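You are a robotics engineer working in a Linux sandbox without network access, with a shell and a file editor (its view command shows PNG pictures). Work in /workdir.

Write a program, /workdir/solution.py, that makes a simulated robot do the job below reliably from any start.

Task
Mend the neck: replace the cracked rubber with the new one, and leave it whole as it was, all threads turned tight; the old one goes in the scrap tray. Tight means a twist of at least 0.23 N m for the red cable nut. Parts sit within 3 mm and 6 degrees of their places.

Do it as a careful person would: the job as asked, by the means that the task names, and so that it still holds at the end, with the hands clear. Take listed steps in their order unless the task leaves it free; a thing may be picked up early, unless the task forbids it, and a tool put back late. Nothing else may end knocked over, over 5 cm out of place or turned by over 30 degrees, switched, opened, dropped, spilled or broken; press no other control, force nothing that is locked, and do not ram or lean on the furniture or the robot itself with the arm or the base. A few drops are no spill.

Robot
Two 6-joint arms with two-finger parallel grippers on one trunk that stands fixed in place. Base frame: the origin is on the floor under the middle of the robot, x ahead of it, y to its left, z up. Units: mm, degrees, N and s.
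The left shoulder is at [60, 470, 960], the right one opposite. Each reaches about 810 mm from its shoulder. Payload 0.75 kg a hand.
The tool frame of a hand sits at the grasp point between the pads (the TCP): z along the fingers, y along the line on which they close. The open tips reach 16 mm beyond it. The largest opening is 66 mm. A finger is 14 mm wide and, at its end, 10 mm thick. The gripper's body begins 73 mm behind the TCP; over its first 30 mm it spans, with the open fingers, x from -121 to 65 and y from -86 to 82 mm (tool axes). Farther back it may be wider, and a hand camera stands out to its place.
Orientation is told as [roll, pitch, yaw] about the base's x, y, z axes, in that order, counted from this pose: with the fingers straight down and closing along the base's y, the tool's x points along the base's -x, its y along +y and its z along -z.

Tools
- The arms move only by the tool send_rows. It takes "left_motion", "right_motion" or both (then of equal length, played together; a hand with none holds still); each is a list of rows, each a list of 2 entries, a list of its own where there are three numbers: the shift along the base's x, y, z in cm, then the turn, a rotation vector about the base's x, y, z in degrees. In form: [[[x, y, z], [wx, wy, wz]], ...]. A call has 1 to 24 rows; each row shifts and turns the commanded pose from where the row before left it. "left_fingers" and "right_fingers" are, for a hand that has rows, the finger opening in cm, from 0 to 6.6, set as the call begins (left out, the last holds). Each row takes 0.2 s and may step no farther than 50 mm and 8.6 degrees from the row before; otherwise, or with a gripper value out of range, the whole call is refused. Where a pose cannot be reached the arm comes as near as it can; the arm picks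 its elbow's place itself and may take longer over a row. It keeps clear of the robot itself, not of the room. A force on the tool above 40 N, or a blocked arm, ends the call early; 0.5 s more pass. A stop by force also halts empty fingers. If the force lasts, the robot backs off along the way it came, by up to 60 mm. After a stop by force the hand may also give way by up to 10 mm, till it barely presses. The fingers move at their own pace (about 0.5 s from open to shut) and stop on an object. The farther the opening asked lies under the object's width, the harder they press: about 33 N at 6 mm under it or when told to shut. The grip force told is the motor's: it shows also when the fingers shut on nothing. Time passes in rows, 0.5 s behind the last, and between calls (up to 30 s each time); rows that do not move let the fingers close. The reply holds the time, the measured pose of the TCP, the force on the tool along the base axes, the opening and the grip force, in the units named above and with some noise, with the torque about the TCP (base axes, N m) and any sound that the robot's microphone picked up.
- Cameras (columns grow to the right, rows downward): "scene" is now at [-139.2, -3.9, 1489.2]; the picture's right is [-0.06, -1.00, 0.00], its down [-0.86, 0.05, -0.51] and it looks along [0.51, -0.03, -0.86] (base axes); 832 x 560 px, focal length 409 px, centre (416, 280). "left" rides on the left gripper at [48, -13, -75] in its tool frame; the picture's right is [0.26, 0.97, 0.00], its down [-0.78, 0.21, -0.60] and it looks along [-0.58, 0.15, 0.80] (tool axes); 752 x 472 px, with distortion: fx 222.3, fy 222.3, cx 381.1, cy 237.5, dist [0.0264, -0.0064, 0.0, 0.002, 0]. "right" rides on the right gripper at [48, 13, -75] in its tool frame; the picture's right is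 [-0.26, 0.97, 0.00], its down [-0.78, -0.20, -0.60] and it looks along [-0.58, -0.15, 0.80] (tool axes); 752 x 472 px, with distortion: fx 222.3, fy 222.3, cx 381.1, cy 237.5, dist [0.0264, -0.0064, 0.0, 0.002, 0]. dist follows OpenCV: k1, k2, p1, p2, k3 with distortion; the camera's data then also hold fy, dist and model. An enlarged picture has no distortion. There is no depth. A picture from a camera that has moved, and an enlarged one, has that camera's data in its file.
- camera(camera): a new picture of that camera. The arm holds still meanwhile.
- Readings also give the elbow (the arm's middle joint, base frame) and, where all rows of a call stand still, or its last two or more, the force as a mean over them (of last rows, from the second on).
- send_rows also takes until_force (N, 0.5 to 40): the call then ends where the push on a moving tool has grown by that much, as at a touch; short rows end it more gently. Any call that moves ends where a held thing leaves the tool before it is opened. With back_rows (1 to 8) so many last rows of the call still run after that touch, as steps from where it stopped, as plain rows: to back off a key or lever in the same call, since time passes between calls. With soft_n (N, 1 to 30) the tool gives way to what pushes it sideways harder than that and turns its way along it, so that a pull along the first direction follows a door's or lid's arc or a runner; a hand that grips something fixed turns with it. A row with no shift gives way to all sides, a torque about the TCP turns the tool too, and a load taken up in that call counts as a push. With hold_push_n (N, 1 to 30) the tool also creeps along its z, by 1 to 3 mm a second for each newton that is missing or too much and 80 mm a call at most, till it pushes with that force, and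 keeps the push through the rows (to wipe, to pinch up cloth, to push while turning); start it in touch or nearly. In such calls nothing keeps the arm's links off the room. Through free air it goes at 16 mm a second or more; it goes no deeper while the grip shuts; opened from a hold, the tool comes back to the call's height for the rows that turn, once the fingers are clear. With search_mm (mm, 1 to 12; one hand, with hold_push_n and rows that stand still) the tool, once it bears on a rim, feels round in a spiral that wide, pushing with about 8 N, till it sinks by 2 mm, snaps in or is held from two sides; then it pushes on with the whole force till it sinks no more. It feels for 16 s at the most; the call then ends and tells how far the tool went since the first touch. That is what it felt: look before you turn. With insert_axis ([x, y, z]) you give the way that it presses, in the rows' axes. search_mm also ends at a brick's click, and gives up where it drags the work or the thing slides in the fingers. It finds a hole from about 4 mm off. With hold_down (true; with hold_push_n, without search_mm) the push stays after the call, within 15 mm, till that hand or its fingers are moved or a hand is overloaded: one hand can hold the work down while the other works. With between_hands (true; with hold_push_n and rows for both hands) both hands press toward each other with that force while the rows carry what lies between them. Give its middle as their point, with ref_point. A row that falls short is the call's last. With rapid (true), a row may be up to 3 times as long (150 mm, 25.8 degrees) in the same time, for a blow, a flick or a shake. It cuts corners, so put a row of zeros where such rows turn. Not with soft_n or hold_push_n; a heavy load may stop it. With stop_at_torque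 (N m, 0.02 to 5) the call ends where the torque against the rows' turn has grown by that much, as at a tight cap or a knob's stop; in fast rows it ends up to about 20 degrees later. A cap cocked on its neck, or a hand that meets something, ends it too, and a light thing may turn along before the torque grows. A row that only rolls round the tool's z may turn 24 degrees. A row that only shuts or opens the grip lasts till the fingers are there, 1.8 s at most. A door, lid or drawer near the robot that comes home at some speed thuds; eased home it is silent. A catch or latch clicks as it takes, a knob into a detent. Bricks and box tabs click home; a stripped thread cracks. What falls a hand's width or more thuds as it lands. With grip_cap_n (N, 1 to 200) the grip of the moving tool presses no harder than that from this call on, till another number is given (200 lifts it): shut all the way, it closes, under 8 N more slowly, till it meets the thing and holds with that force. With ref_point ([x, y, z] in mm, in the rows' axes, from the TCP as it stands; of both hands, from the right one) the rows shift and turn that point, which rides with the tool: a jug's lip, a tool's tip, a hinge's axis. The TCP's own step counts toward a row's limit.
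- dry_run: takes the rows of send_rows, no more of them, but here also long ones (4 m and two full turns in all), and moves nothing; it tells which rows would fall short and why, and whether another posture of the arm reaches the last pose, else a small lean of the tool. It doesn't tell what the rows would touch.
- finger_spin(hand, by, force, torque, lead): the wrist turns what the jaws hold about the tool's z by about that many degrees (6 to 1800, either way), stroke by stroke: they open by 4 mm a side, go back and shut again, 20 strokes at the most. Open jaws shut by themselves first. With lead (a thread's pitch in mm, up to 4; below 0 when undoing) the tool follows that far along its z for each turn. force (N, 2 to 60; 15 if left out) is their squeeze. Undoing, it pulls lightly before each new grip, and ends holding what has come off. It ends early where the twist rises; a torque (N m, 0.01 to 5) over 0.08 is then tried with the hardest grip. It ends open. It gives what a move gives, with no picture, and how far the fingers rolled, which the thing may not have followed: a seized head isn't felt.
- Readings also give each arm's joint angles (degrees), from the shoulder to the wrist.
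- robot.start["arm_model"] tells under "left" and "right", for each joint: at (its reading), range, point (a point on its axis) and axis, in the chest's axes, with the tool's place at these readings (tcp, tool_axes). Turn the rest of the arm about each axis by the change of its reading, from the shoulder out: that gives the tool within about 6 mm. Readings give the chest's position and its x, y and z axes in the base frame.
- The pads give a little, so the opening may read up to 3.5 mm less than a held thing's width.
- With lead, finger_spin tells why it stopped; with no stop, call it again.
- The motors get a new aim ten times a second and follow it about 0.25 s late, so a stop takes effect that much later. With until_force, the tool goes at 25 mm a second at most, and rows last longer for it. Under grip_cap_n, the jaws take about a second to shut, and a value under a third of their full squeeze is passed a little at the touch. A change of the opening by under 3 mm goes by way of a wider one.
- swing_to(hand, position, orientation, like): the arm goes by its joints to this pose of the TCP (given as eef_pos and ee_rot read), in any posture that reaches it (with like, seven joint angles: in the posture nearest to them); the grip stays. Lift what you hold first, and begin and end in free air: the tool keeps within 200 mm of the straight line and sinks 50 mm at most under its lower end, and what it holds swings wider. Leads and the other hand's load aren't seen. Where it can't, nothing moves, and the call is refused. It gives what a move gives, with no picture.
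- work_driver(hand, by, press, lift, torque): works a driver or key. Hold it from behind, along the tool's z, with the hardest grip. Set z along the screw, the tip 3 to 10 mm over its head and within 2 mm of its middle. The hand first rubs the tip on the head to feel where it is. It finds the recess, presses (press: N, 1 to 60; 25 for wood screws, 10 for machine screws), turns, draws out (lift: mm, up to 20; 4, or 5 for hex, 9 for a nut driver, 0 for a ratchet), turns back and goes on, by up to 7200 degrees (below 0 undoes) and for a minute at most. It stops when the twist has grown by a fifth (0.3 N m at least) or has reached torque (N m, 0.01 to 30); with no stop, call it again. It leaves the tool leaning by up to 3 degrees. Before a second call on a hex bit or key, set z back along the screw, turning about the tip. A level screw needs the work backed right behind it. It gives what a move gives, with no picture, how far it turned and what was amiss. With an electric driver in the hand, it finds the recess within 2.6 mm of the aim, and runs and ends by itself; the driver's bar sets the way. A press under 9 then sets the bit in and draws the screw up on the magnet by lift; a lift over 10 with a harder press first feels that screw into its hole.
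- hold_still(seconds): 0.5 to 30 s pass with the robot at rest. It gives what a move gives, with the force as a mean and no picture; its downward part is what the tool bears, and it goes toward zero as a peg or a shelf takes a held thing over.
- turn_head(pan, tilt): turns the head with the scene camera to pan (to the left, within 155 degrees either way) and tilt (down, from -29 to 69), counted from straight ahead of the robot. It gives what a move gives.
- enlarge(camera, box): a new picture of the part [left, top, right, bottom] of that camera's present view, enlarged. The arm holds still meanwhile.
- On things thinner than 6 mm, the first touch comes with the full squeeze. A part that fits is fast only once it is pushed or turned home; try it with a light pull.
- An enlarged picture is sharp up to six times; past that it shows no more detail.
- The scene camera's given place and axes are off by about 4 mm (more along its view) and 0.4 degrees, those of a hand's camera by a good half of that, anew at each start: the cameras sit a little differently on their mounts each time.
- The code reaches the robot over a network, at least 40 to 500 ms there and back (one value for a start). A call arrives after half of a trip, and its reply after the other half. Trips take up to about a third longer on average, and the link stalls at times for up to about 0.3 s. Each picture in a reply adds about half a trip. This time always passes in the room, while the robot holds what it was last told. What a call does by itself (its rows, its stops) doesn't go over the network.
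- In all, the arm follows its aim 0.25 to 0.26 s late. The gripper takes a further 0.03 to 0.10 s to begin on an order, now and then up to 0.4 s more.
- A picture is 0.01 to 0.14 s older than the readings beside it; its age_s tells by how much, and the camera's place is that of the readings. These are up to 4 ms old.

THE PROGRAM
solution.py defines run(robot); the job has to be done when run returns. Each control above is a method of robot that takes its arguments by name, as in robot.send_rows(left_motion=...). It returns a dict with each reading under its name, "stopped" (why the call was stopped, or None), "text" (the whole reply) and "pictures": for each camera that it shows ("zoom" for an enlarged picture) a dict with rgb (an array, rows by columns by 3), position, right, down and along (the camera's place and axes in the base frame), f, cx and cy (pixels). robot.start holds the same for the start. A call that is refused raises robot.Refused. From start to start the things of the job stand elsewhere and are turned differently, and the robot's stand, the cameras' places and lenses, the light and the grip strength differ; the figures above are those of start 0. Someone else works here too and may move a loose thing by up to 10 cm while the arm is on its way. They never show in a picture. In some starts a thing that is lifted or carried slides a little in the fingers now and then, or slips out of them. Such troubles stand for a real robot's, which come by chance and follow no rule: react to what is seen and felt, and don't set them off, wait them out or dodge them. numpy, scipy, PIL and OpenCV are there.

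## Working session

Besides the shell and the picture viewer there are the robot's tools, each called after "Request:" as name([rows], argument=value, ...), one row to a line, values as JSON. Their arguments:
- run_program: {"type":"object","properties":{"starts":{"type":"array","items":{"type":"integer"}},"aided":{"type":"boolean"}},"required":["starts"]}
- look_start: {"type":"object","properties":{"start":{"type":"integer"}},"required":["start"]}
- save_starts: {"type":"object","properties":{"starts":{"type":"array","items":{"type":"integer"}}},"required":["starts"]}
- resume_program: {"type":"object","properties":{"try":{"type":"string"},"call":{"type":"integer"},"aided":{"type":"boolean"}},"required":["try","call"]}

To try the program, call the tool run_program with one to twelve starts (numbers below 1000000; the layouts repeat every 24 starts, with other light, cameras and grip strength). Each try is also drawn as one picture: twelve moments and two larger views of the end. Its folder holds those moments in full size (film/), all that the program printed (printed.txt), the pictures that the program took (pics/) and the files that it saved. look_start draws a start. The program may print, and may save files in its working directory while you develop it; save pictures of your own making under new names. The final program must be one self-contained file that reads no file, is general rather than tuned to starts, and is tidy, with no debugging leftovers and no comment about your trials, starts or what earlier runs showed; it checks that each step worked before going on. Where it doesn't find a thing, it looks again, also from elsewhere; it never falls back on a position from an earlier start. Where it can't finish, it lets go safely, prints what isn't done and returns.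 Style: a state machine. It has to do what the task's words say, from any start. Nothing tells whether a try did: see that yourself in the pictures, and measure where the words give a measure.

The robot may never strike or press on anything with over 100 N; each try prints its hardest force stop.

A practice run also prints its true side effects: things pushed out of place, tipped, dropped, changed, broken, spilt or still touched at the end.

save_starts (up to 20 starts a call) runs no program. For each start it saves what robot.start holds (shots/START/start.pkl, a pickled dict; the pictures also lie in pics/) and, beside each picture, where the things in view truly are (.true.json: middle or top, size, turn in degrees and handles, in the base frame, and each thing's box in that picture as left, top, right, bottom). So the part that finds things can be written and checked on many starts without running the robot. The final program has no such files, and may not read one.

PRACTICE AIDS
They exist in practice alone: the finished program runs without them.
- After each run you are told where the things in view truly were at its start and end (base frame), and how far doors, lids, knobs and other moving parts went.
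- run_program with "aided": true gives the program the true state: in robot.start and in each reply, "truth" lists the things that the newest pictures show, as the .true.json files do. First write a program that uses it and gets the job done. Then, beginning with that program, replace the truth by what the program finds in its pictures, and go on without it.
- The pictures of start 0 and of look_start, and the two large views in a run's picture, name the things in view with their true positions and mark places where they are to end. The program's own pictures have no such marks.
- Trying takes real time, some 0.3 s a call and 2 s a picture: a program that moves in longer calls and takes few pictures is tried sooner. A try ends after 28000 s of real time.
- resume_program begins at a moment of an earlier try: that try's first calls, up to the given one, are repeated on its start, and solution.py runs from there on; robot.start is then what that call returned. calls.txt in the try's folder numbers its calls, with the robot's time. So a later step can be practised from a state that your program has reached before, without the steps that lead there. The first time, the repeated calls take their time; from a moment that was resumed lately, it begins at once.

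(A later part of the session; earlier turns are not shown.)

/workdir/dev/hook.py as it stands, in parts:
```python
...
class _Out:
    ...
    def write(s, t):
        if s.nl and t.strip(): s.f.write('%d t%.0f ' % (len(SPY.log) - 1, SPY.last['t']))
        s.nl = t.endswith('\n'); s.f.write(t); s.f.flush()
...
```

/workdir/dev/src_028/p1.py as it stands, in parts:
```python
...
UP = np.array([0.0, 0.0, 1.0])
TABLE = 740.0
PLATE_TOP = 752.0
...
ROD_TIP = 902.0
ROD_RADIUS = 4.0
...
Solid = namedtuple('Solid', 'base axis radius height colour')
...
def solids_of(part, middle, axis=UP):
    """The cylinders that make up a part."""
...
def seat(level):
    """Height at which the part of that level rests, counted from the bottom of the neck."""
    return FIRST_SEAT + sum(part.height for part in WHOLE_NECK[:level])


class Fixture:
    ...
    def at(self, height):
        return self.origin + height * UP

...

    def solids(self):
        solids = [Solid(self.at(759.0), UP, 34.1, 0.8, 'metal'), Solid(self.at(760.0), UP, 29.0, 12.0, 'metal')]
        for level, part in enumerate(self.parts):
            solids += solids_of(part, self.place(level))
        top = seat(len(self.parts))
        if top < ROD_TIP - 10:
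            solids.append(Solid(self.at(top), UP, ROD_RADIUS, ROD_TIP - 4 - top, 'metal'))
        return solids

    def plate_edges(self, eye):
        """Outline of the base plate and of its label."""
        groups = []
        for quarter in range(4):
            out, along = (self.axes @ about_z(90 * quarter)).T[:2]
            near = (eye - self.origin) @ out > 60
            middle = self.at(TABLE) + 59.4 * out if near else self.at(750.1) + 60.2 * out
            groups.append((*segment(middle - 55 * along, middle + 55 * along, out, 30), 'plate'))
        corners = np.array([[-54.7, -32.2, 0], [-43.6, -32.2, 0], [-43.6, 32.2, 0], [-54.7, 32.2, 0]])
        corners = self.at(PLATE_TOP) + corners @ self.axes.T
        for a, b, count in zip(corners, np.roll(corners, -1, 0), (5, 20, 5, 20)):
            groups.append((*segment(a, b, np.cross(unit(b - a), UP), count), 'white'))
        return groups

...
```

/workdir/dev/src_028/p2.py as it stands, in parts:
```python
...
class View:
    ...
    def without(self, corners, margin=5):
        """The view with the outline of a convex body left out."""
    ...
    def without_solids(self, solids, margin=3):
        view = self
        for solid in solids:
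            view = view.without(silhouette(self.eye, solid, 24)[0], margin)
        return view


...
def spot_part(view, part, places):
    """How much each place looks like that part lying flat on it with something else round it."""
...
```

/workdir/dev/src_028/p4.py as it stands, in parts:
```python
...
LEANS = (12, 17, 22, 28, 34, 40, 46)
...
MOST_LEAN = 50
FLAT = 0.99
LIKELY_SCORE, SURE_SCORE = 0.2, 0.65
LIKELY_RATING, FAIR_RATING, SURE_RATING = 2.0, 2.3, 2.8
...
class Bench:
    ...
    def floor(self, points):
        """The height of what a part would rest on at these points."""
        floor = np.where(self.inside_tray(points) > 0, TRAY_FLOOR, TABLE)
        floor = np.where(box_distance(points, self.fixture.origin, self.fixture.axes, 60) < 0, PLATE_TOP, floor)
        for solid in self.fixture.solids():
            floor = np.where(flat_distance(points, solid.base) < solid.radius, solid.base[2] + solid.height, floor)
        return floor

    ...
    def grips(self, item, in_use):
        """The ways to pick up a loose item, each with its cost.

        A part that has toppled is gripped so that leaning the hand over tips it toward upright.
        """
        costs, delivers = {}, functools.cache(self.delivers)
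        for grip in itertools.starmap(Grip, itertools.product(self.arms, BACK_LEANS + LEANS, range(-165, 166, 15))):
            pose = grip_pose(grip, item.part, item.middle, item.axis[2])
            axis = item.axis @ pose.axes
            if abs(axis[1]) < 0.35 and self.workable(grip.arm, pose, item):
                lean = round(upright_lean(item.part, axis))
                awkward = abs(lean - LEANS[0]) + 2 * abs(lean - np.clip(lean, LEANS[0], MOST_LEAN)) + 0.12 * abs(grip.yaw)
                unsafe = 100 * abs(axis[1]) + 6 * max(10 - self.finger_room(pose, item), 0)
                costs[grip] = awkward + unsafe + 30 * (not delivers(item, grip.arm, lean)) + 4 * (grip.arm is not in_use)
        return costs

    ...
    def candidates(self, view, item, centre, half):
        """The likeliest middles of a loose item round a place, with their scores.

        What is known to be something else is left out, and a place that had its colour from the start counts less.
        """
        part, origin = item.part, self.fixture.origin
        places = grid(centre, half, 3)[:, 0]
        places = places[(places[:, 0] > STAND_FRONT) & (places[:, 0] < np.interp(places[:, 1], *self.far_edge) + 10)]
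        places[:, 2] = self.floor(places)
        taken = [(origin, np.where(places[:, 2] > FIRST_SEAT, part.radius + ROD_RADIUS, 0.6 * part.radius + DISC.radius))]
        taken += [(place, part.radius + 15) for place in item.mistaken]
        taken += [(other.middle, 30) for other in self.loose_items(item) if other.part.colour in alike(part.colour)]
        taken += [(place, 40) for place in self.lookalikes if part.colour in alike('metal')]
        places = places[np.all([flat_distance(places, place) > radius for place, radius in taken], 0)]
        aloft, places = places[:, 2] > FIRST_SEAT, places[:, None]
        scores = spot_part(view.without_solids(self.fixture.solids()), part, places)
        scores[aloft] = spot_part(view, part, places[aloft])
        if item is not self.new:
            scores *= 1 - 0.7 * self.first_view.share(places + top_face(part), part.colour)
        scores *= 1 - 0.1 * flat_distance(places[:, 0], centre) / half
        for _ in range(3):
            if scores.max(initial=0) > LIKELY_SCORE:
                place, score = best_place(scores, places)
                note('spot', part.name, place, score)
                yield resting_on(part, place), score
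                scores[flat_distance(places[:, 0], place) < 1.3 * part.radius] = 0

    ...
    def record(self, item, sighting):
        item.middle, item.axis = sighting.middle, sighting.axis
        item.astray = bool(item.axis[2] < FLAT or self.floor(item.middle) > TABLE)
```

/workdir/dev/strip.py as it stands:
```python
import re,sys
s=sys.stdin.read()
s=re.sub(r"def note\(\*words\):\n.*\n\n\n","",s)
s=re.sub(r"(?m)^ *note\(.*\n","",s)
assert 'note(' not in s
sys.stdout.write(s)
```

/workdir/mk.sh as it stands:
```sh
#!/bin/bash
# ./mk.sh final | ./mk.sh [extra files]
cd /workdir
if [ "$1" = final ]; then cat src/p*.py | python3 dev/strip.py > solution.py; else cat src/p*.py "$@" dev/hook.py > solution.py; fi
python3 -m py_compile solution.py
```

```bash
cd /workdir && python3 - <<'EOF'
import re
p='src/p1.py'; s=open(p).read()
s=s.replace('''    def solids(self):
        solids = [Solid(self.at(759.0)''','''    def bare_rod(self, below_tip=0.0):
        top = seat(len(self.parts))
        return Solid(self.at(top), UP, ROD_RADIUS, ROD_TIP - below_tip - top, 'metal')

    def label(self):
        """The corners of the white label on the base plate."""
        corners = np.array([[-54.7, -32.2, 0], [-43.6, -32.2, 0], [-43.6, 32.2, 0], [-54.7, 32.2, 0]])
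        return self.at(PLATE_TOP) + corners @ self.axes.T

    def solids(self):
        solids = [Solid(self.at(759.0)''')
s=s.replace('''        top = seat(len(self.parts))
        if top < ROD_TIP - 10:
            solids.append(Solid(self.at(top), UP, ROD_RADIUS, ROD_TIP - 4 - top, 'metal'))
        return solids
''','''        if self.bare_rod().height > 10:
            solids.append(self.bare_rod(below_tip=4))
        return solids
''')
s=s.replace('''        corners = np.array([[-54.7, -32.2, 0], [-43.6, -32.2, 0], [-43.6, 32.2, 0], [-54.7, 32.2, 0]])
        corners = self.at(PLATE_TOP) + corners @ self.axes.T
        for a, b''','''        corners = self.label()
        for a, b''')
open(p,'w').write(s)
p='src/p4.py'; s=open(p).read()
s=s.replace('LIKELY_SCORE, SURE_SCORE = 0.2, 0.65','LIKELY_SCORE, SURE_SCORE = 0.3, 0.65')
s=s.replace('''        scores = spot_part(view.without_solids(self.fixture.solids()), part, places)
''','''        view = view.without(self.fixture.label()).without_solids([self.fixture.bare_rod()])
        scores = spot_part(view.without_solids(self.fixture.solids()), part, places)
''')
s=s.replace('''        item.astray = bool(item.axis[2] < FLAT or self.floor(item.middle) > TABLE)''','''        item.astray = bool(item.axis[2] < FLAT or self.floor(item.middle) > TABLE)
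        if item is self.new:
            self.first_view = self.first_view.without_solids(solids_of(item.part, item.middle))''')
s=s.replace('''                awkward = abs(lean - LEANS[0]) + 2 * abs(lean - np.clip(lean, LEANS[0], MOST_LEAN)) + 0.12 * abs(grip.yaw)
''','''                beyond = abs(lean - np.clip(lean, LEANS[0], MOST_LEAN))
                awkward = abs(lean - LEANS[0]) + 2 * beyond + 0.12 * abs(grip.yaw)
''')
open(p,'w').write(s)
EOF
diff -r src dev/src_028
```

```text
diff -r src/p1.py dev/src_028/p1.py
108,116d107
<     def bare_rod(self, below_tip=0.0):
<         top = seat(len(self.parts))
<         return Solid(self.at(top), UP, ROD_RADIUS, ROD_TIP - below_tip - top, 'metal')
< 
<     def label(self):
<         """The corners of the white label on the base plate."""
<         corners = np.array([[-54.7, -32.2, 0], [-43.6, -32.2, 0], [-43.6, 32.2, 0], [-54.7, 32.2, 0]])
<         return self.at(PLATE_TOP) + corners @ self.axes.T
< 
121,122c112,114
<         if self.bare_rod().height > 10:
<             solids.append(self.bare_rod(below_tip=4))
---
>         top = seat(len(self.parts))
>         if top < ROD_TIP - 10:
>             solids.append(Solid(self.at(top), UP, ROD_RADIUS, ROD_TIP - 4 - top, 'metal'))
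133c125,126
<         corners = self.label()
---
>         corners = np.array([[-54.7, -32.2, 0], [-43.6, -32.2, 0], [-43.6, 32.2, 0], [-54.7, 32.2, 0]])
>         corners = self.at(PLATE_TOP) + corners @ self.axes.T
diff -r src/p4.py dev/src_028/p4.py
10c10
< LIKELY_SCORE, SURE_SCORE = 0.3, 0.65
---
> LIKELY_SCORE, SURE_SCORE = 0.2, 0.65
177,178c177
<                 beyond = abs(lean - np.clip(lean, LEANS[0], MOST_LEAN))
<                 awkward = abs(lean - LEANS[0]) + 2 * beyond + 0.12 * abs(grip.yaw)
---
>                 awkward = abs(lean - LEANS[0]) + 2 * abs(lean - np.clip(lean, LEANS[0], MOST_LEAN)) + 0.12 * abs(grip.yaw)
240d238
<         view = view.without(self.fixture.label()).without_solids([self.fixture.bare_rod()])
274,275d271
<         if item is self.new:
<             self.first_view = self.first_view.without_solids(solids_of(item.part, item.middle))
```

```bash
cd /workdir && ./mk.sh dev/x_grem2.py
```

```text
(no output)
```

Request:
run_program(starts=[222,223,224,225,226,227,228,229], aided=true)

```text
start 222: the program ran to its end; ended at 1359 s after 528 calls; force stops 0; side effects: neck worn on the floor; neck worn was dropped, not set down; picture: runs/029_start222/film.png
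truly, at the start (base frame, mm): neck disc middle [485.0, 73.0, 792.0], turned -90.0 degrees; neck disc middle [485.0, 73.0, 817.0], turned -90.0 degrees; rubber middle [482.0, 292.0, 748.0], turned 115.0 degrees; neck disc middle [485.0, 73.0, 842.0], turned -90.0 degrees; rubber middle [485.0, 73.0, 855.0], turned -90.0 degrees; blue head plate middle [485.0, 73.0, 869.0], turned -90.0 degrees; cable bushing middle [485.0, 73.0, 882.0], turned -90.0 degrees; red cable nut middle [485.0, 73.0, 897.0], turned -90.0 degrees; cracked rubber middle [485.0, 73.0, 830.0], turned -90.0 degrees; neck scrap top [525.0, -72.0, 744.0], turned -90.0 degrees; brown mailer right inner wall middle [379.0, 390.0, 741.0], turned to -0.0 degrees (shut 90.0, open 0.0); brown mailer right wall top middle [379.0, 417.0, 741.0], turned to -0.0 degrees (shut 90.0, open 0.0); scrap tray middle [525.0, -72.0, 752.0], turned -90.0 degrees; load cell middle [519.0, 373.0, 758.0], turned -90.0 degrees; brown mailer right front ear middle [312.0, 454.0, 741.0], turned to -0.0 degrees (shut 90.0, open 0.0); brown mailer right outer wall middle [379.0, 445.0, 741.0], turned to -0.0 degrees (shut 90.0, open 0.0)
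truly, at the end (base frame, mm): neck disc middle [485.0, 73.0, 792.0], turned -90.0 degrees; rubber middle [485.0, 73.0, 805.0], turned -90.0 degrees; neck disc middle [485.0, 73.0, 817.0], turned -90.0 degrees; rubber middle [482.0, 292.0, 748.0], turned 115.0 degrees; neck disc middle [346.0, 24.0, 744.0], turned -104.0 degrees; rubber middle [334.0, 105.0, 748.0], turned -100.0 degrees; blue head plate middle [368.0, 174.0, 746.0], turned -91.0 degrees; cable bushing middle [436.0, 212.0, 747.0], turned -81.0 degrees; red cable nut middle [492.0, 219.0, 748.0], turned 115.0 degrees; neck scrap top [525.0, -72.0, 744.0], turned -90.0 degrees; brown mailer right front ear middle [312.0, 454.0, 741.0], turned to -0.0 degrees (shut 90.0, open 0.0); brown mailer right inner wall middle [379.0, 390.0, 741.0], turned to -0.0 degrees (shut 90.0, open 0.0); brown mailer right wall top middle [379.0, 417.0, 741.0], turned to -0.0 degrees (shut 90.0, open 0.0); brown mailer right outer wall middle [379.0, 445.0, 741.0], turned to -0.0 degrees (shut 90.0, open 0.0); brown mailer front wall middle [311.0, 543.0, 741.0], turned to 0.0 degrees (shut 90.0, open 0.0); brown mailer middle [379.0, 543.0, 741.0], turned -90.0 degrees
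truly, parts that move: brown mailer right inner wall turns from 90 (shut) to 0 (open) degrees: -0 at the start, -0 to -0 on the way, -0 at the end; brown mailer right wall top turns from 90 (shut) to 0 (open) degrees: -0 at the start, -0 to -0 on the way, -0 at the end; brown mailer right front ear turns from 90 (shut) to 0 (open) degrees: -0 at the start, -0 to -0 on the way, -0 at the end; brown mailer right outer wall turns from 90 (shut) to 0 (open) degrees: -0 at the start, -0 to -0 on the way, -0 at the end; brown mailer front wall turns from 90 (shut) to 0 (open) degrees: 0 at the start, 0 to 0 on the way, 0 at the end; brown mailer right back ear turns from 90 (shut) to 0 (open) degrees: 0 at the start, 0 to 0 on the way, 0 at the end; brown mailer right lid wing turns from 90 (shut) to 0 (open) degrees: 0 at the start, 0 to 0 on the way, 0 at the end; brown mailer left inner wall turns from 90 (shut) to 0 (open) degrees: -0 at the start, -0 to -0 on the way, -0 at the end
524 t1345 == give_up
528 t1359 Not done: the cracked rubber is not in the scrap tray; the neck is not whole with the new rubber; the nut is not tight

start 223: the program ran to its end; ended at 1298 s after 552 calls; force stops 2, the hardest at 42 N; side effects: none; picture: runs/029_start223/film.png
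truly, at the start (base frame, mm): rubber middle [385.0, -27.0, 780.0], turned -90.0 degrees; neck disc middle [385.0, -27.0, 792.0], turned -90.0 degrees; rubber middle [385.0, -27.0, 805.0], turned -90.0 degrees; neck disc middle [385.0, -27.0, 817.0], turned -90.0 degrees; rubber middle [413.0, 95.0, 748.0], turned 48.0 degrees; neck disc middle [385.0, -27.0, 842.0], turned -90.0 degrees; rubber middle [385.0, -27.0, 855.0], turned -90.0 degrees; blue head plate middle [385.0, -27.0, 869.0], turned -90.0 degrees; cable bushing middle [385.0, -27.0, 882.0], turned -90.0 degrees; red cable nut middle [385.0, -27.0, 897.0], turned -90.0 degrees; cracked rubber middle [385.0, -27.0, 830.0], turned -90.0 degrees; neck scrap top [425.0, -172.0, 744.0], turned -90.0 degrees; scrap tray middle [425.0, -172.0, 752.0], turned -90.0 degrees; brown mailer right inner wall middle [279.0, 290.0, 741.0], turned to -0.0 degrees (shut 90.0, open 0.0); load cell middle [419.0, 273.0, 758.0], turned -90.0 degrees; brown mailer right wall top middle [279.0, 317.0, 741.0], turned to -0.0 degrees (shut 90.0, open 0.0)
truly, at the end (base frame, mm): rubber middle [385.0, -27.0, 780.0], turned -90.0 degrees; neck disc middle [385.0, -27.0, 792.0], turned -90.0 degrees; rubber middle [385.0, -27.0, 805.0], turned -90.0 degrees; neck disc middle [385.0, -27.0, 817.0], turned -90.0 degrees; rubber middle [385.0, -27.0, 829.0], turned 38.0 degrees; neck disc middle [385.0, -28.0, 842.0], turned -91.0 degrees; rubber middle [385.0, -27.0, 854.0], turned -76.0 degrees; blue head plate middle [385.0, -27.0, 868.0], turned -154.0 degrees; cable bushing middle [385.0, -28.0, 881.0], turned -171.0 degrees; red cable nut middle [385.0, -27.0, 897.0], turned -72.0 degrees; cracked rubber middle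 [443.0, -168.0, 752.0], turned -141.0 degrees; neck scrap top [444.0, -167.0, 744.0], turned -88.0 degrees; brown mailer middle [279.0, 443.0, 741.0], turned -90.0 degrees; brown mailer front wall middle [210.0, 443.0, 741.0], turned to 0.0 degrees (shut 90.0, open 0.0); brown mailer right front ear middle [212.0, 355.0, 741.0], turned to -0.0 degrees (shut 90.0, open 0.0); brown mailer right outer wall middle [279.0, 345.0, 741.0], turned to -0.0 degrees (shut 90.0, open 0.0)
truly, parts that move: brown mailer right inner wall turns from 90 (shut) to 0 (open) degrees: -0 at the start, -0 to -0 on the way, -0 at the end; brown mailer right wall top turns from 90 (shut) to 0 (open) degrees: -0 at the start, -0 to -0 on the way, -0 at the end; brown mailer right front ear turns from 90 (shut) to 0 (open) degrees: -0 at the start, -0 to -0 on the way, -0 at the end; brown mailer right outer wall turns from 90 (shut) to 0 (open) degrees: -0 at the start, -0 to -0 on the way, -0 at the end; brown mailer front wall turns from 90 (shut) to 0 (open) degrees: 0 at the start, 0 to 0 on the way, 0 at the end; brown mailer right lid wing turns from 90 (shut) to 0 (open) degrees: 0 at the start, 0 to 0 on the way, 0 at the end; brown mailer right back ear turns from 90 (shut) to 0 (open) degrees: 0 at the start, 0 to 0 on the way, 0 at the end
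552 t1297 scrap 1.0
552 t1297 The neck is mended and the cracked rubber lies in the scrap tray.

start 224: the program ran to its end; ended at 876 s after 435 calls; force stops 0; side effects: none; picture: runs/029_start224/film.png
truly, at the start (base frame, mm): rubber middle [435.0, 123.0, 780.0], turned -90.0 degrees; neck disc middle [435.0, 123.0, 792.0], turned -90.0 degrees; rubber middle [435.0, 123.0, 805.0], turned -90.0 degrees; neck disc middle [435.0, 123.0, 817.0], turned -90.0 degrees; rubber middle [543.0, 210.0, 748.0], turned 89.0 degrees; neck disc middle [435.0, 123.0, 842.0], turned -90.0 degrees; rubber middle [435.0, 123.0, 855.0], turned -90.0 degrees; blue head plate middle [435.0, 123.0, 869.0], turned -90.0 degrees; cable bushing middle [435.0, 123.0, 882.0], turned -90.0 degrees; red cable nut middle [435.0, 123.0, 897.0], turned -90.0 degrees; cracked rubber middle [435.0, 123.0, 830.0], turned -90.0 degrees; neck scrap top [475.0, -22.0, 744.0], turned -90.0 degrees; scrap tray middle [475.0, -22.0, 752.0], turned -90.0 degrees
truly, at the end (base frame, mm): rubber middle [435.0, 123.0, 780.0], turned -90.0 degrees; neck disc middle [435.0, 123.0, 792.0], turned -90.0 degrees; rubber middle [435.0, 123.0, 805.0], turned -90.0 degrees; neck disc middle [435.0, 123.0, 817.0], turned -90.0 degrees; rubber middle [435.0, 123.0, 829.0], turned 74.0 degrees; neck disc middle [436.0, 123.0, 842.0], turned -120.0 degrees; rubber middle [436.0, 122.0, 854.0], turned -91.0 degrees; blue head plate middle [436.0, 122.0, 868.0], turned -83.0 degrees; cable bushing middle [436.0, 123.0, 881.0], turned -95.0 degrees; red cable nut middle [435.0, 123.0, 897.0], turned 91.0 degrees; cracked rubber middle [475.0, -22.0, 752.0], turned -98.0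 degrees; neck scrap top [475.0, -22.0, 744.0], turned -90.0 degrees; brown mailer right inner wall middle [329.0, 440.0, 741.0], turned to -0.0 degrees (shut 90.0, open 0.0); brown mailer right wall top middle [329.0, 467.0, 741.0], turned to -0.0 degrees (shut 90.0, open 0.0); brown mailer right front ear middle [262.0, 504.0, 741.0], turned to -0.0 degrees (shut 90.0, open 0.0); brown mailer right outer wall middle [329.0, 495.0, 741.0], turned to -0.0 degrees (shut 90.0, open 0.0)
truly, parts that move: brown mailer right inner wall turns from 90 (shut) to 0 (open) degrees: -0 at the start, -0 to -0 on the way, -0 at the end; brown mailer right wall top turns from 90 (shut) to 0 (open) degrees: -0 at the start, -0 to -0 on the way, -0 at the end; brown mailer right front ear turns from 90 (shut) to 0 (open) degrees: -0 at the start, -0 to -0 on the way, -0 at the end; brown mailer right outer wall turns from 90 (shut) to 0 (open) degrees: -0 at the start, -0 to -0 on the way, -0 at the end; brown mailer right back ear turns from 90 (shut) to 0 (open) degrees: 0 at the start, 0 to 0 on the way, 0 at the end; brown mailer right lid wing turns from 90 (shut) to 0 (open) degrees: 0 at the start, 0 to 0 on the way, 0 at the end
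435 t876 scrap 1.0
435 t876 The neck is mended and the cracked rubber lies in the scrap tray.

start 225: the program ran to its end; ended at 1032 s after 473 calls; force stops 0; side effects: none; picture: runs/029_start225/film.png
truly, at the start (base frame, mm): rubber middle [435.0, 23.0, 780.0], turned -90.0 degrees; neck disc middle [435.0, 23.0, 792.0], turned -90.0 degrees; rubber middle [435.0, 23.0, 805.0], turned -90.0 degrees; neck disc middle [435.0, 23.0, 817.0], turned -90.0 degrees; rubber middle [358.0, 127.0, 748.0], turned -35.0 degrees; neck disc middle [435.0, 23.0, 842.0], turned -90.0 degrees; rubber middle [435.0, 23.0, 855.0], turned -90.0 degrees; blue head plate middle [435.0, 23.0, 869.0], turned -90.0 degrees; cable bushing middle [435.0, 23.0, 882.0], turned -90.0 degrees; red cable nut middle [435.0, 23.0, 897.0], turned -90.0 degrees; cracked rubber middle [435.0, 23.0, 830.0], turned -90.0 degrees; neck scrap top [475.0, -122.0, 744.0], turned -90.0 degrees; scrap tray middle [475.0, -122.0, 752.0], turned -90.0 degrees; brown mailer right inner wall middle [329.0, 340.0, 741.0], turned to -0.0 degrees (shut 90.0, open 0.0); brown mailer right wall top middle [329.0, 367.0, 741.0], turned to -0.0 degrees (shut 90.0, open 0.0); load cell middle [469.0, 323.0, 758.0], turned -90.0 degrees
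truly, at the end (base frame, mm): rubber middle [435.0, 23.0, 780.0], turned -90.0 degrees; neck disc middle [435.0, 23.0, 792.0], turned -90.0 degrees; rubber middle [435.0, 23.0, 805.0], turned -90.0 degrees; neck disc middle [435.0, 23.0, 817.0], turned -90.0 degrees; rubber middle [435.0, 23.0, 829.0], turned -37.0 degrees; neck disc middle [435.0, 24.0, 842.0], turned -90.0 degrees; rubber middle [435.0, 24.0, 854.0], turned 37.0 degrees; blue head plate middle [435.0, 24.0, 868.0], turned -90.0 degrees; cable bushing middle [435.0, 24.0, 881.0], turned -90.0 degrees; red cable nut middle [435.0, 23.0, 897.0], turned -6.0 degrees; cracked rubber middle [474.0, -124.0, 752.0], turned -103.0 degrees; neck scrap top [475.0, -122.0, 744.0], turned -90.0 degrees; brown mailer right front ear middle [262.0, 405.0, 741.0], turned to -0.0 degrees (shut 90.0, open 0.0); brown mailer right outer wall middle [329.0, 395.0, 741.0], turned to -0.0 degrees (shut 90.0, open 0.0); brown mailer right wall top middle [329.0, 367.0, 741.0], turned to -0.0 degrees (shut 90.0, open 0.0); brown mailer front wall middle [260.0, 493.0, 741.0], turned to 0.0 degrees (shut 90.0, open 0.0)
truly, parts that move: brown mailer right inner wall turns from 90 (shut) to 0 (open) degrees: -0 at the start, -0 to -0 on the way, -0 at the end; brown mailer right wall top turns from 90 (shut) to 0 (open) degrees: -0 at the start, -0 to -0 on the way, -0 at the end; brown mailer right front ear turns from 90 (shut) to 0 (open) degrees: -0 at the start, -0 to -0 on the way, -0 at the end; brown mailer right outer wall turns from 90 (shut) to 0 (open) degrees: -0 at the start, -0 to -0 on the way, -0 at the end; brown mailer front wall turns from 90 (shut) to 0 (open) degrees: 0 at the start, 0 to 0 on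 the way, 0 at the end; brown mailer right back ear turns from 90 (shut) to 0 (open) degrees: 0 at the start, 0 to 0 on the way, 0 at the end; brown mailer right lid wing turns from 90 (shut) to 0 (open) degrees: 0 at the start, 0 to 0 on the way, 0 at the end
473 t1032 scrap 1.0
473 t1032 The neck is mended and the cracked rubber lies in the scrap tray.

start 226: the program ran to its end; ended at 849 s after 427 calls; force stops 0; side effects: none; picture: runs/029_start226/film.png
truly, at the start (base frame, mm): rubber middle [435.0, 123.0, 780.0], turned -90.0 degrees; neck disc middle [435.0, 123.0, 792.0], turned -90.0 degrees; rubber middle [435.0, 123.0, 805.0], turned -90.0 degrees; neck disc middle [435.0, 123.0, 817.0], turned -90.0 degrees; rubber middle [308.0, 92.0, 748.0], turned -55.0 degrees; neck disc middle [435.0, 123.0, 842.0], turned -90.0 degrees; rubber middle [435.0, 123.0, 855.0], turned -90.0 degrees; blue head plate middle [435.0, 123.0, 869.0], turned -90.0 degrees; cable bushing middle [435.0, 123.0, 882.0], turned -90.0 degrees; red cable nut middle [435.0, 123.0, 897.0], turned -90.0 degrees; cracked rubber middle [435.0, 123.0, 830.0], turned -90.0 degrees; neck scrap top [475.0, -22.0, 744.0], turned -90.0 degrees; load cell middle [469.0, 423.0, 758.0], turned -90.0 degrees; brown mailer right inner wall middle [329.0, 440.0, 741.0], turned to -0.0 degrees (shut 90.0, open 0.0); brown mailer right wall top middle [329.0, 467.0, 741.0], turned to -0.0 degrees (shut 90.0, open 0.0); scrap tray middle [475.0, -22.0, 752.0], turned -90.0 degrees
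truly, at the end (base frame, mm): rubber middle [435.0, 123.0, 780.0], turned -90.0 degrees; neck disc middle [435.0, 123.0, 792.0], turned -90.0 degrees; rubber middle [435.0, 123.0, 805.0], turned -90.0 degrees; neck disc middle [435.0, 123.0, 817.0], turned -90.0 degrees; rubber middle [435.0, 123.0, 829.0], turned -51.0 degrees; neck disc middle [435.0, 122.0, 842.0], turned -91.0 degrees; rubber middle [436.0, 123.0, 854.0], turned -93.0 degrees; blue head plate middle [436.0, 122.0, 868.0], turned -9.0 degrees; cable bushing middle [436.0, 123.0, 881.0], turned -90.0 degrees; red cable nut middle [435.0, 123.0, 897.0], turned -97.0 degrees; cracked rubber middle [473.0, -22.0, 752.0], turned -97.0 degrees; neck scrap top [476.0, -23.0, 744.0], turned -90.0 degrees; brown mailer right inner wall middle [329.0, 440.0, 741.0], turned to -0.0 degrees (shut 90.0, open 0.0); brown mailer right wall top middle [329.0, 467.0, 741.0], turned to -0.0 degrees (shut 90.0, open 0.0); brown mailer right front ear middle [262.0, 504.0, 741.0], turned to -0.0 degrees (shut 90.0, open 0.0); brown mailer right outer wall middle [329.0, 495.0, 741.0], turned to -0.0 degrees (shut 90.0, open 0.0)
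truly, parts that move: brown mailer right inner wall turns from 90 (shut) to 0 (open) degrees: -0 at the start, -0 to -0 on the way, -0 at the end; brown mailer right wall top turns from 90 (shut) to 0 (open) degrees: -0 at the start, -0 to -0 on the way, -0 at the end; brown mailer right front ear turns from 90 (shut) to 0 (open) degrees: -0 at the start, -0 to -0 on the way, -0 at the end; brown mailer right outer wall turns from 90 (shut) to 0 (open) degrees: -0 at the start, -0 to -0 on the way, -0 at the end; brown mailer right back ear turns from 90 (shut) to 0 (open) degrees: 0 at the start, 0 to 0 on the way, 0 at the end; brown mailer right lid wing turns from 90 (shut) to 0 (open) degrees: 0 at the start, 0 to 0 on the way, 0 at the end
427 t849 scrap 1.0
427 t849 The neck is mended and the cracked rubber lies in the scrap tray.

start 227: the program ran to its end; ended at 821 s after 410 calls; force stops 0; side effects: none; picture: runs/029_start227/film.png
truly, at the start (base frame, mm): rubber middle [385.0, -27.0, 780.0], turned -90.0 degrees; neck disc middle [385.0, -27.0, 792.0], turned -90.0 degrees; rubber middle [385.0, -27.0, 805.0], turned -90.0 degrees; neck disc middle [385.0, -27.0, 817.0], turned -90.0 degrees; rubber middle [497.0, 41.0, 748.0], turned -30.0 degrees; neck disc middle [385.0, -27.0, 842.0], turned -90.0 degrees; rubber middle [385.0, -27.0, 855.0], turned -90.0 degrees; blue head plate middle [385.0, -27.0, 869.0], turned -90.0 degrees; cable bushing middle [385.0, -27.0, 882.0], turned -90.0 degrees; red cable nut middle [385.0, -27.0, 897.0], turned -90.0 degrees; cracked rubber middle [385.0, -27.0, 830.0], turned -90.0 degrees; neck scrap top [348.0, 118.0, 744.0], turned -70.0 degrees; scrap tray middle [348.0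, 118.0, 752.0], turned -70.0 degrees; brown mailer right inner wall middle [279.0, 290.0, 741.0], turned to -0.0 degrees (shut 90.0, open 0.0); load cell middle [419.0, 273.0, 758.0], turned -90.0 degrees; brown mailer right wall top middle [279.0, 317.0, 741.0], turned to -0.0 degrees (shut 90.0, open 0.0)
truly, at the end (base frame, mm): rubber middle [385.0, -27.0, 780.0], turned -90.0 degrees; neck disc middle [385.0, -27.0, 792.0], turned -90.0 degrees; rubber middle [385.0, -27.0, 805.0], turned -90.0 degrees; neck disc middle [385.0, -27.0, 817.0], turned -90.0 degrees; rubber middle [385.0, -26.0, 829.0], turned -28.0 degrees; neck disc middle [385.0, -27.0, 842.0], turned -81.0 degrees; rubber middle [385.0, -27.0, 854.0], turned -126.0 degrees; blue head plate middle [386.0, -27.0, 868.0], turned -73.0 degrees; cable bushing middle [386.0, -27.0, 881.0], turned -82.0 degrees; red cable nut middle [385.0, -27.0, 897.0], turned 87.0 degrees; cracked rubber middle [347.0, 118.0, 752.0], turned -80.0 degrees; neck scrap top [350.0, 120.0, 744.0], turned -70.0 degrees; brown mailer middle [279.0, 443.0, 741.0], turned -90.0 degrees; brown mailer front wall middle [211.0, 443.0, 741.0], turned to 0.0 degrees (shut 90.0, open 0.0); brown mailer right front ear middle [212.0, 354.0, 741.0], turned to -0.0 degrees (shut 90.0, open 0.0); brown mailer right outer wall middle [279.0, 345.0, 741.0], turned to -0.0 degrees (shut 90.0, open 0.0)
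truly, parts that move: brown mailer right inner wall turns from 90 (shut) to 0 (open) degrees: -0 at the start, -0 to -0 on the way, -0 at the end; brown mailer right wall top turns from 90 (shut) to 0 (open) degrees: -0 at the start, -0 to -0 on the way, -0 at the end; brown mailer right front ear turns from 90 (shut) to 0 (open) degrees: -0 at the start, -0 to -0 on the way, -0 at the end; brown mailer right outer wall turns from 90 (shut) to 0 (open) degrees: -0 at the start, -0 to -0 on the way, -0 at the end; brown mailer front wall turns from 90 (shut) to 0 (open) degrees: 0 at the start, 0 to 0 on the way, 0 at the end
410 t820 scrap 1.0
410 t820 The neck is mended and the cracked rubber lies in the scrap tray.

start 228: the program ran to its end; ended at 920 s after 468 calls; force stops 3, the hardest at 48 N; side effects: none; picture: runs/029_start228/film.png
truly, at the start (base frame, mm): rubber middle [435.0, 123.0, 780.0], turned -90.0 degrees; neck disc middle [435.0, 123.0, 792.0], turned -90.0 degrees; rubber middle [435.0, 123.0, 805.0], turned -90.0 degrees; neck disc middle [435.0, 123.0, 817.0], turned -90.0 degrees; rubber middle [305.0, 65.0, 748.0], turned 167.0 degrees; neck disc middle [435.0, 123.0, 842.0], turned -90.0 degrees; rubber middle [435.0, 123.0, 855.0], turned -90.0 degrees; blue head plate middle [435.0, 123.0, 869.0], turned -90.0 degrees; cable bushing middle [435.0, 123.0, 882.0], turned -90.0 degrees; red cable nut middle [435.0, 123.0, 897.0], turned -90.0 degrees; cracked rubber middle [435.0, 123.0, 830.0], turned -90.0 degrees; neck scrap top [475.0, -22.0, 744.0], turned -90.0 degrees; scrap tray middle [475.0, -22.0, 752.0], turned -90.0 degrees; brown mailer right inner wall middle [329.0, 440.0, 741.0],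 turned to -0.0 degrees (shut 90.0, open 0.0); load cell middle [469.0, 423.0, 758.0], turned -90.0 degrees; brown mailer right wall top middle [329.0, 467.0, 741.0], turned to -0.0 degrees (shut 90.0, open 0.0)
truly, at the end (base frame, mm): rubber middle [435.0, 123.0, 780.0], turned -90.0 degrees; neck disc middle [435.0, 123.0, 792.0], turned -90.0 degrees; rubber middle [435.0, 123.0, 805.0], turned -90.0 degrees; neck disc middle [435.0, 123.0, 817.0], turned -90.0 degrees; rubber middle [436.0, 123.0, 829.0], turned -147.0 degrees; neck disc middle [435.0, 122.0, 842.0], turned -107.0 degrees; rubber middle [435.0, 122.0, 854.0], turned 51.0 degrees; blue head plate middle [436.0, 123.0, 868.0], turned -90.0 degrees; cable bushing middle [435.0, 123.0, 881.0], turned -101.0 degrees; red cable nut middle [435.0, 123.0, 897.0], turned -110.0 degrees; cracked rubber middle [473.0, -22.0, 752.0], turned -97.0 degrees; neck scrap top [475.0, -22.0, 744.0], turned -90.0 degrees; brown mailer right inner wall middle [329.0, 440.0, 741.0], turned to -0.0 degrees (shut 90.0, open 0.0); brown mailer right front ear middle [262.0, 504.0, 741.0], turned to -0.0 degrees (shut 90.0, open 0.0); brown mailer right wall top middle [329.0, 467.0, 741.0], turned to -0.0 degrees (shut 90.0, open 0.0); brown mailer right outer wall middle [329.0, 495.0, 741.0], turned to -0.0 degrees (shut 90.0, open 0.0)
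truly, parts that move: brown mailer right inner wall turns from 90 (shut) to 0 (open) degrees: -0 at the start, -0 to -0 on the way, -0 at the end; brown mailer right wall top turns from 90 (shut) to 0 (open) degrees: -0 at the start, -0 to -0 on the way, -0 at the end; brown mailer right front ear turns from 90 (shut) to 0 (open) degrees: -0 at the start, -0 to -0 on the way, -0 at the end; brown mailer right outer wall turns from 90 (shut) to 0 (open) degrees: -0 at the start, -0 to -0 on the way, -0 at the end; brown mailer right back ear turns from 90 (shut) to 0 (open) degrees: 0 at the start, 0 to 0 on the way, 0 at the end; brown mailer right lid wing turns from 90 (shut) to 0 (open) degrees: 0 at the start, 0 to 0 on the way, 0 at the end
468 t920 scrap 1.0
468 t920 The neck is mended and the cracked rubber lies in the scrap tray.

start 229: the program ran to its end; ended at 870 s after 391 calls; force stops 0; side effects: none; picture: runs/029_start229/film.png
truly, at the start (base frame, mm): rubber middle [435.0, 23.0, 780.0], turned -90.0 degrees; neck disc middle [435.0, 23.0, 792.0], turned -90.0 degrees; rubber middle [435.0, 23.0, 805.0], turned -90.0 degrees; neck disc middle [435.0, 23.0, 817.0], turned -90.0 degrees; rubber middle [581.0, -46.0, 748.0], turned 122.0 degrees; neck disc middle [435.0, 23.0, 842.0], turned -90.0 degrees; rubber middle [435.0, 23.0, 855.0], turned -90.0 degrees; blue head plate middle [435.0, 23.0, 869.0], turned -90.0 degrees; cable bushing middle [435.0, 23.0, 882.0], turned -90.0 degrees; red cable nut middle [435.0, 23.0, 897.0], turned -90.0 degrees; cracked rubber middle [435.0, 23.0, 830.0], turned -90.0 degrees; neck scrap top [376.0, 150.0, 744.0], turned -5.0 degrees; scrap tray middle [376.0, 150.0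, 752.0], turned -5.0 degrees; brown mailer right inner wall middle [329.0, 340.0, 741.0], turned to -0.0 degrees (shut 90.0, open 0.0); load cell middle [469.0, 323.0, 758.0], turned -90.0 degrees; brown mailer right wall top middle [329.0, 367.0, 741.0], turned to -0.0 degrees (shut 90.0, open 0.0)
truly, at the end (base frame, mm): rubber middle [435.0, 23.0, 780.0], turned -90.0 degrees; neck disc middle [435.0, 23.0, 792.0], turned -90.0 degrees; rubber middle [435.0, 23.0, 805.0], turned -90.0 degrees; neck disc middle [435.0, 23.0, 817.0], turned -90.0 degrees; rubber middle [581.0, -46.0, 748.0], turned 122.0 degrees; neck disc middle [525.0, 49.0, 744.0], turned -104.0 degrees; rubber middle [324.0, 48.0, 748.0], turned -98.0 degrees; blue head plate middle [314.0, -70.0, 746.0], turned -103.0 degrees; cable bushing middle [525.0, 141.0, 747.0], turned -75.0 degrees; red cable nut middle [474.0, 162.0, 748.0], turned -161.0 degrees; cracked rubber middle [435.0, 23.0, 830.0], turned -90.0 degrees; neck scrap top [376.0, 150.0, 744.0], turned -5.0 degrees; brown mailer right front ear middle [262.0, 405.0, 741.0], turned to -0.0 degrees (shut 90.0, open 0.0); brown mailer right outer wall middle [329.0, 395.0, 741.0], turned to -0.0 degrees (shut 90.0, open 0.0); brown mailer right wall top middle [329.0, 367.0, 741.0], turned to -0.0 degrees (shut 90.0, open 0.0); brown mailer front wall middle [260.0, 493.0, 741.0], turned to 0.0 degrees (shut 90.0, open 0.0)
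truly, parts that move: brown mailer right inner wall turns from 90 (shut) to 0 (open) degrees: -0 at the start, -0 to -0 on the way, -0 at the end; brown mailer right wall top turns from 90 (shut) to 0 (open) degrees: -0 at the start, -0 to -0 on the way, -0 at the end; brown mailer right front ear turns from 90 (shut) to 0 (open) degrees: -0 at the start, -0 to -0 on the way, -0 at the end; brown mailer right outer wall turns from 90 (shut) to 0 (open) degrees: -0 at the start, -0 to -0 on the way, -0 at the end; brown mailer right lid wing turns from 90 (shut) to 0 (open) degrees: 0 at the start, 0 to 0 on the way, 0 at the end; brown mailer front wall turns from 90 (shut) to 0 (open) degrees: 0 at the start, 0 to 0 on the way, 0 at the end
387 t858 == give_up
391 t870 Not done: the cracked rubber is not in the scrap tray; the neck is not whole with the new rubber; the nut is not tight
```

```bash
cd /workdir && for s in 222 223 228 229; do echo "--- $s"; grep -E "GREMLIN|Setback|bad hold" runs/029_start$s/log.txt | cut -c1-190; done; echo; tail -75 runs/029_start229/log.txt | cut -c1-170
```

```text
--- 222
98 t187 GREMLIN cable nut [  1.  33. 942.]
100 t190 Setback in lay_down: the held thing left the tool
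163 t361 GREMLIN head plate [-108.   99.  941.]
165 t363 Setback in lay_down: the held thing left the tool
218 t481 GREMLIN cracked rubber [-58. -77. 942.]
220 t484 Setback in lay_down: the held thing left the tool
265 t607 Setback in fetch: the cracked rubber is not where it was seen
311 t736 Setback in fetch: the cracked rubber is not where it was seen
356 t863 Setback in fetch: the cracked rubber is not where it was seen
392 t969 Setback in search: the cracked rubber is nowhere to be seen
438 t1098 Setback in fetch: the cracked rubber is not where it was seen
482 t1226 Setback in fetch: the cracked rubber is not where it was seen
524 t1345 Setback in fetch: the cracked rubber is not where it was seen
--- 223
112 t236 GREMLIN head plate [-71. 119. 921.]
114 t239 Setback in lay_down: the held thing left the tool
175 t386 GREMLIN cracked rubber [ 27. -88. 937.]
177 t389 Setback in drop_in_tray: the held thing left the tool
236 t539 GREMLIN neck disc [-29. 173. 943.]
238 t542 Setback in put_on: the held thing left the tool
330 t757 GREMLIN bushing [ -55. -181.  942.]
332 t759 Setback in put_on: the held thing left the tool
350 t804 Setback in fetch: stopped in row 5 (right hand): the force on the tool passed its limit at 42 N (the readings are from after the stop); the commanded pose is now the measured one
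364 t831 Setback in fetch: stopped in row 5 (right hand): the force on the tool passed its limit at 42 N (the readings are from after the stop); the commanded pose is now the measured one
405 t928 GREMLIN cable nut [-29. -66. 946.]
407 t930 Setback in put_on: the held thing left the tool
--- 228
118 t219 GREMLIN head plate [-68. 128. 938.]
120 t222 Setback in lay_down: the held thing left the tool
208 t403 Setback in fetch: the fingers did not get the neck disc
247 t494 GREMLIN rubber [  2.  70. 943.]
249 t496 Setback in put_on: the held thing left the tool
278 t563 Setback in fetch: stopped in row 3 (left hand): the force on the tool passed its limit at 42 N (the readings are from after the stop); the commanded pose is now the measured one
289 t581 Setback in fetch: stopped in row 4 (left hand): the force on the tool passed its limit at 48 N (the readings are from after the stop); the commanded pose is now the measured one
299 t598 Setback in fetch: stopped in row 4 (left hand): the force on the tool passed its limit at 43 N (the readings are from after the stop); the commanded pose is now the measured one
--- 229
134 t238 GREMLIN rubber [-109.   25.  946.]
136 t240 Setback in lay_down: the held thing left the tool
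159 t288 GREMLIN neck disc [ 70.  38. 938.]
161 t290 Setback in lay_down: the held thing left the tool
183 t342 Setback in fetch: the fingers did not get the neck disc
200 t382 Setback in fetch: the neck disc is out of reach
248 t506 Setback in fetch: the fingers did not get the neck disc
298 t630 Setback in fetch: the fingers did not get the neck disc
333 t718 Setback in search: the neck disc is nowhere to be seen
348 t758 Setback in fetch: the neck disc is out of reach
387 t858 Setback in fetch: the neck disc is not where it was seen

298 t630 == recover
300 t635 == take_stock
305 t647 neck 0.57
305 t647   shift [3.4 0.8 1.3] change [-0.  -0.1  0. ] offsets [-1.3 -0.  -0.   4.2 -0.2 -0.1]
305 t647 top neck disc [ 0.1 -0.3 -2.4] 0.18 0.11
305 t647 == plan
305 t647 == fetch
305 t647 == search
307 t652 tray [378. 147.   0.] 0 0.96
312 t665 spot neck disc [ 399.  -218.5  740. ] 0.37
313 t665 fit [ 401.7 -218.4  744.5] 0.07
313 t665 loose [ 415.9 -206.9  766.1] [ 44.6 -21.   28.6] [1.98]
319 t682 spot neck disc [201. -85. 740.] 0.3
320 t682 fit [200.2 -85.2 744.6] 0.12
320 t682 loose [193.4 -78.6 775.2] [56.9 -0.2  3.7] [1.51]
327 t704 spot neck disc [201. 311. 740.] 0.33
328 t704 fit [202.  311.4 744.5] 0.11
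328 t704 loose [198.3 288.8 771.4] [56.3  0.6 -8.7] [1.66]
328 t704 spot neck disc [201.  77. 740.] 0.31
329 t704 fit [201.9  75.5 744.4] 0.04
329 t704 loose [183.5  72.8 768.8] [-55.5  -0.4  13.1] [1.79]
332 t718 spot neck disc [462.6 372.8 740. ] 0.5
333 t718 fit [469.5 374.4 745.9] 0.55
333 t718 loose [469.3 368.  742.6] [-0.1  0.4 57. ] [1.73]
333 t718 Setback in search: the neck disc is nowhere to be seen
333 t718 == recover
334 t724 == take_stock
339 t735 neck 0.6
339 t735   shift [3.3 0.9 1.3] change [-0.1 -0.   0.1] offsets [-1.3 -0.  -0.   4.3 -0.3 -0.1]
339 t735 top neck disc [ 0.4 -0.   0.3] 0.15 0.19
339 t735 == plan
339 t735 == fetch
339 t735 == search
341 t740 tray [378. 147.   0.] 0 0.96
341 t740 spot neck disc [533.4  45.2 740. ] 0.81
342 t740 fit [528.2  45.5 743.6] 0.82
342 t740 loose [527.   45.6 745.2] [ 0.2 -0.5 57. ] [2.25]
347 t758 spot neck disc [527.  45. 740.] 0.84
348 t758 fit [527.8  44.8 743.8] 0.94
348 t758 loose [527.4  44.9 744.7] [ 0.3 -0.9 57. ] [3.38]
348 t758 == plan
348 t758 == fetch
348 t758 Setback in fetch: the neck disc is out of reach
348 t758 == recover
349 t766 == take_stock
353 t770 neck 0.6
353 t770   shift [3.4 0.8 1.4] change [0.1 0.1 0.1] offsets [-1.3 -0.  -0.   4.1 -0.2 -0.1]
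353 t770 top neck disc [ 0.1 -0.2 -5.7] 0.31 0.08
353 t770 == plan
353 t770 == fetch
353 t770 == search
355 t775 tray [378. 147.   0.] 0 0.96
360 t789 spot neck disc [ 396. -214.  740.] 0.38
361 t789 fit [ 396.1 -213.4  744.3] 0.08
361 t789 loose [ 413.5 -199.5  766.7] [ 44.7 -21.2  28.2] [2.01]
367 t806 spot neck disc [201.  -89.5 740. ] 0.3
368 t806 fit [200.8 -90.6 744.5] 0.09
368 t806 loose [193.8 -90.1 774.9] [56.8  3.5  2.6] [1.39]
375 t829 spot neck disc [201.  83. 740.] 0.33
376 t829 fit [202.1  84.  744.5] 0.05
376 t829 loose [184.   72.7 769.4] [-55.4  -0.3  13.2] [1.75]
376 t829 spot neck disc [201.  309.5 740. ] 0.31
377 t829 fit [202.2 309.6 744.5] 0.09
377 t829 loose [198.3 291.3 768.8] [56.3  0.6 -9. ] [1.67]
380 t844 spot neck disc [460.5 370.2 740. ] 0.51
381 t844 fit [463.4 372.5 745. ] 0.05
381 t844 loose [469.9 372.3 740.4] [ 1.   0.3 57. ] [1.78]
381 t844 == plan
381 t844 == fetch
381 t844 fetch neck disc [ 413.5 -199.5  766.7] [ 0.  0. 57.] right (17, 0) 5.0
386 t858 fit [ 413.6 -199.3  766.7] 0.05
386 t858 loose [ 410.5 -217.2  769.1] [  0.  -56.8  -4.7] [1.98]
387 t858 Setback in fetch: the neck disc is not where it was seen
387 t858 == give_up
391 t870 Not done: the cracked rubber is not in the scrap tray; the neck is not whole with the new rubber; the nut is not tight
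```

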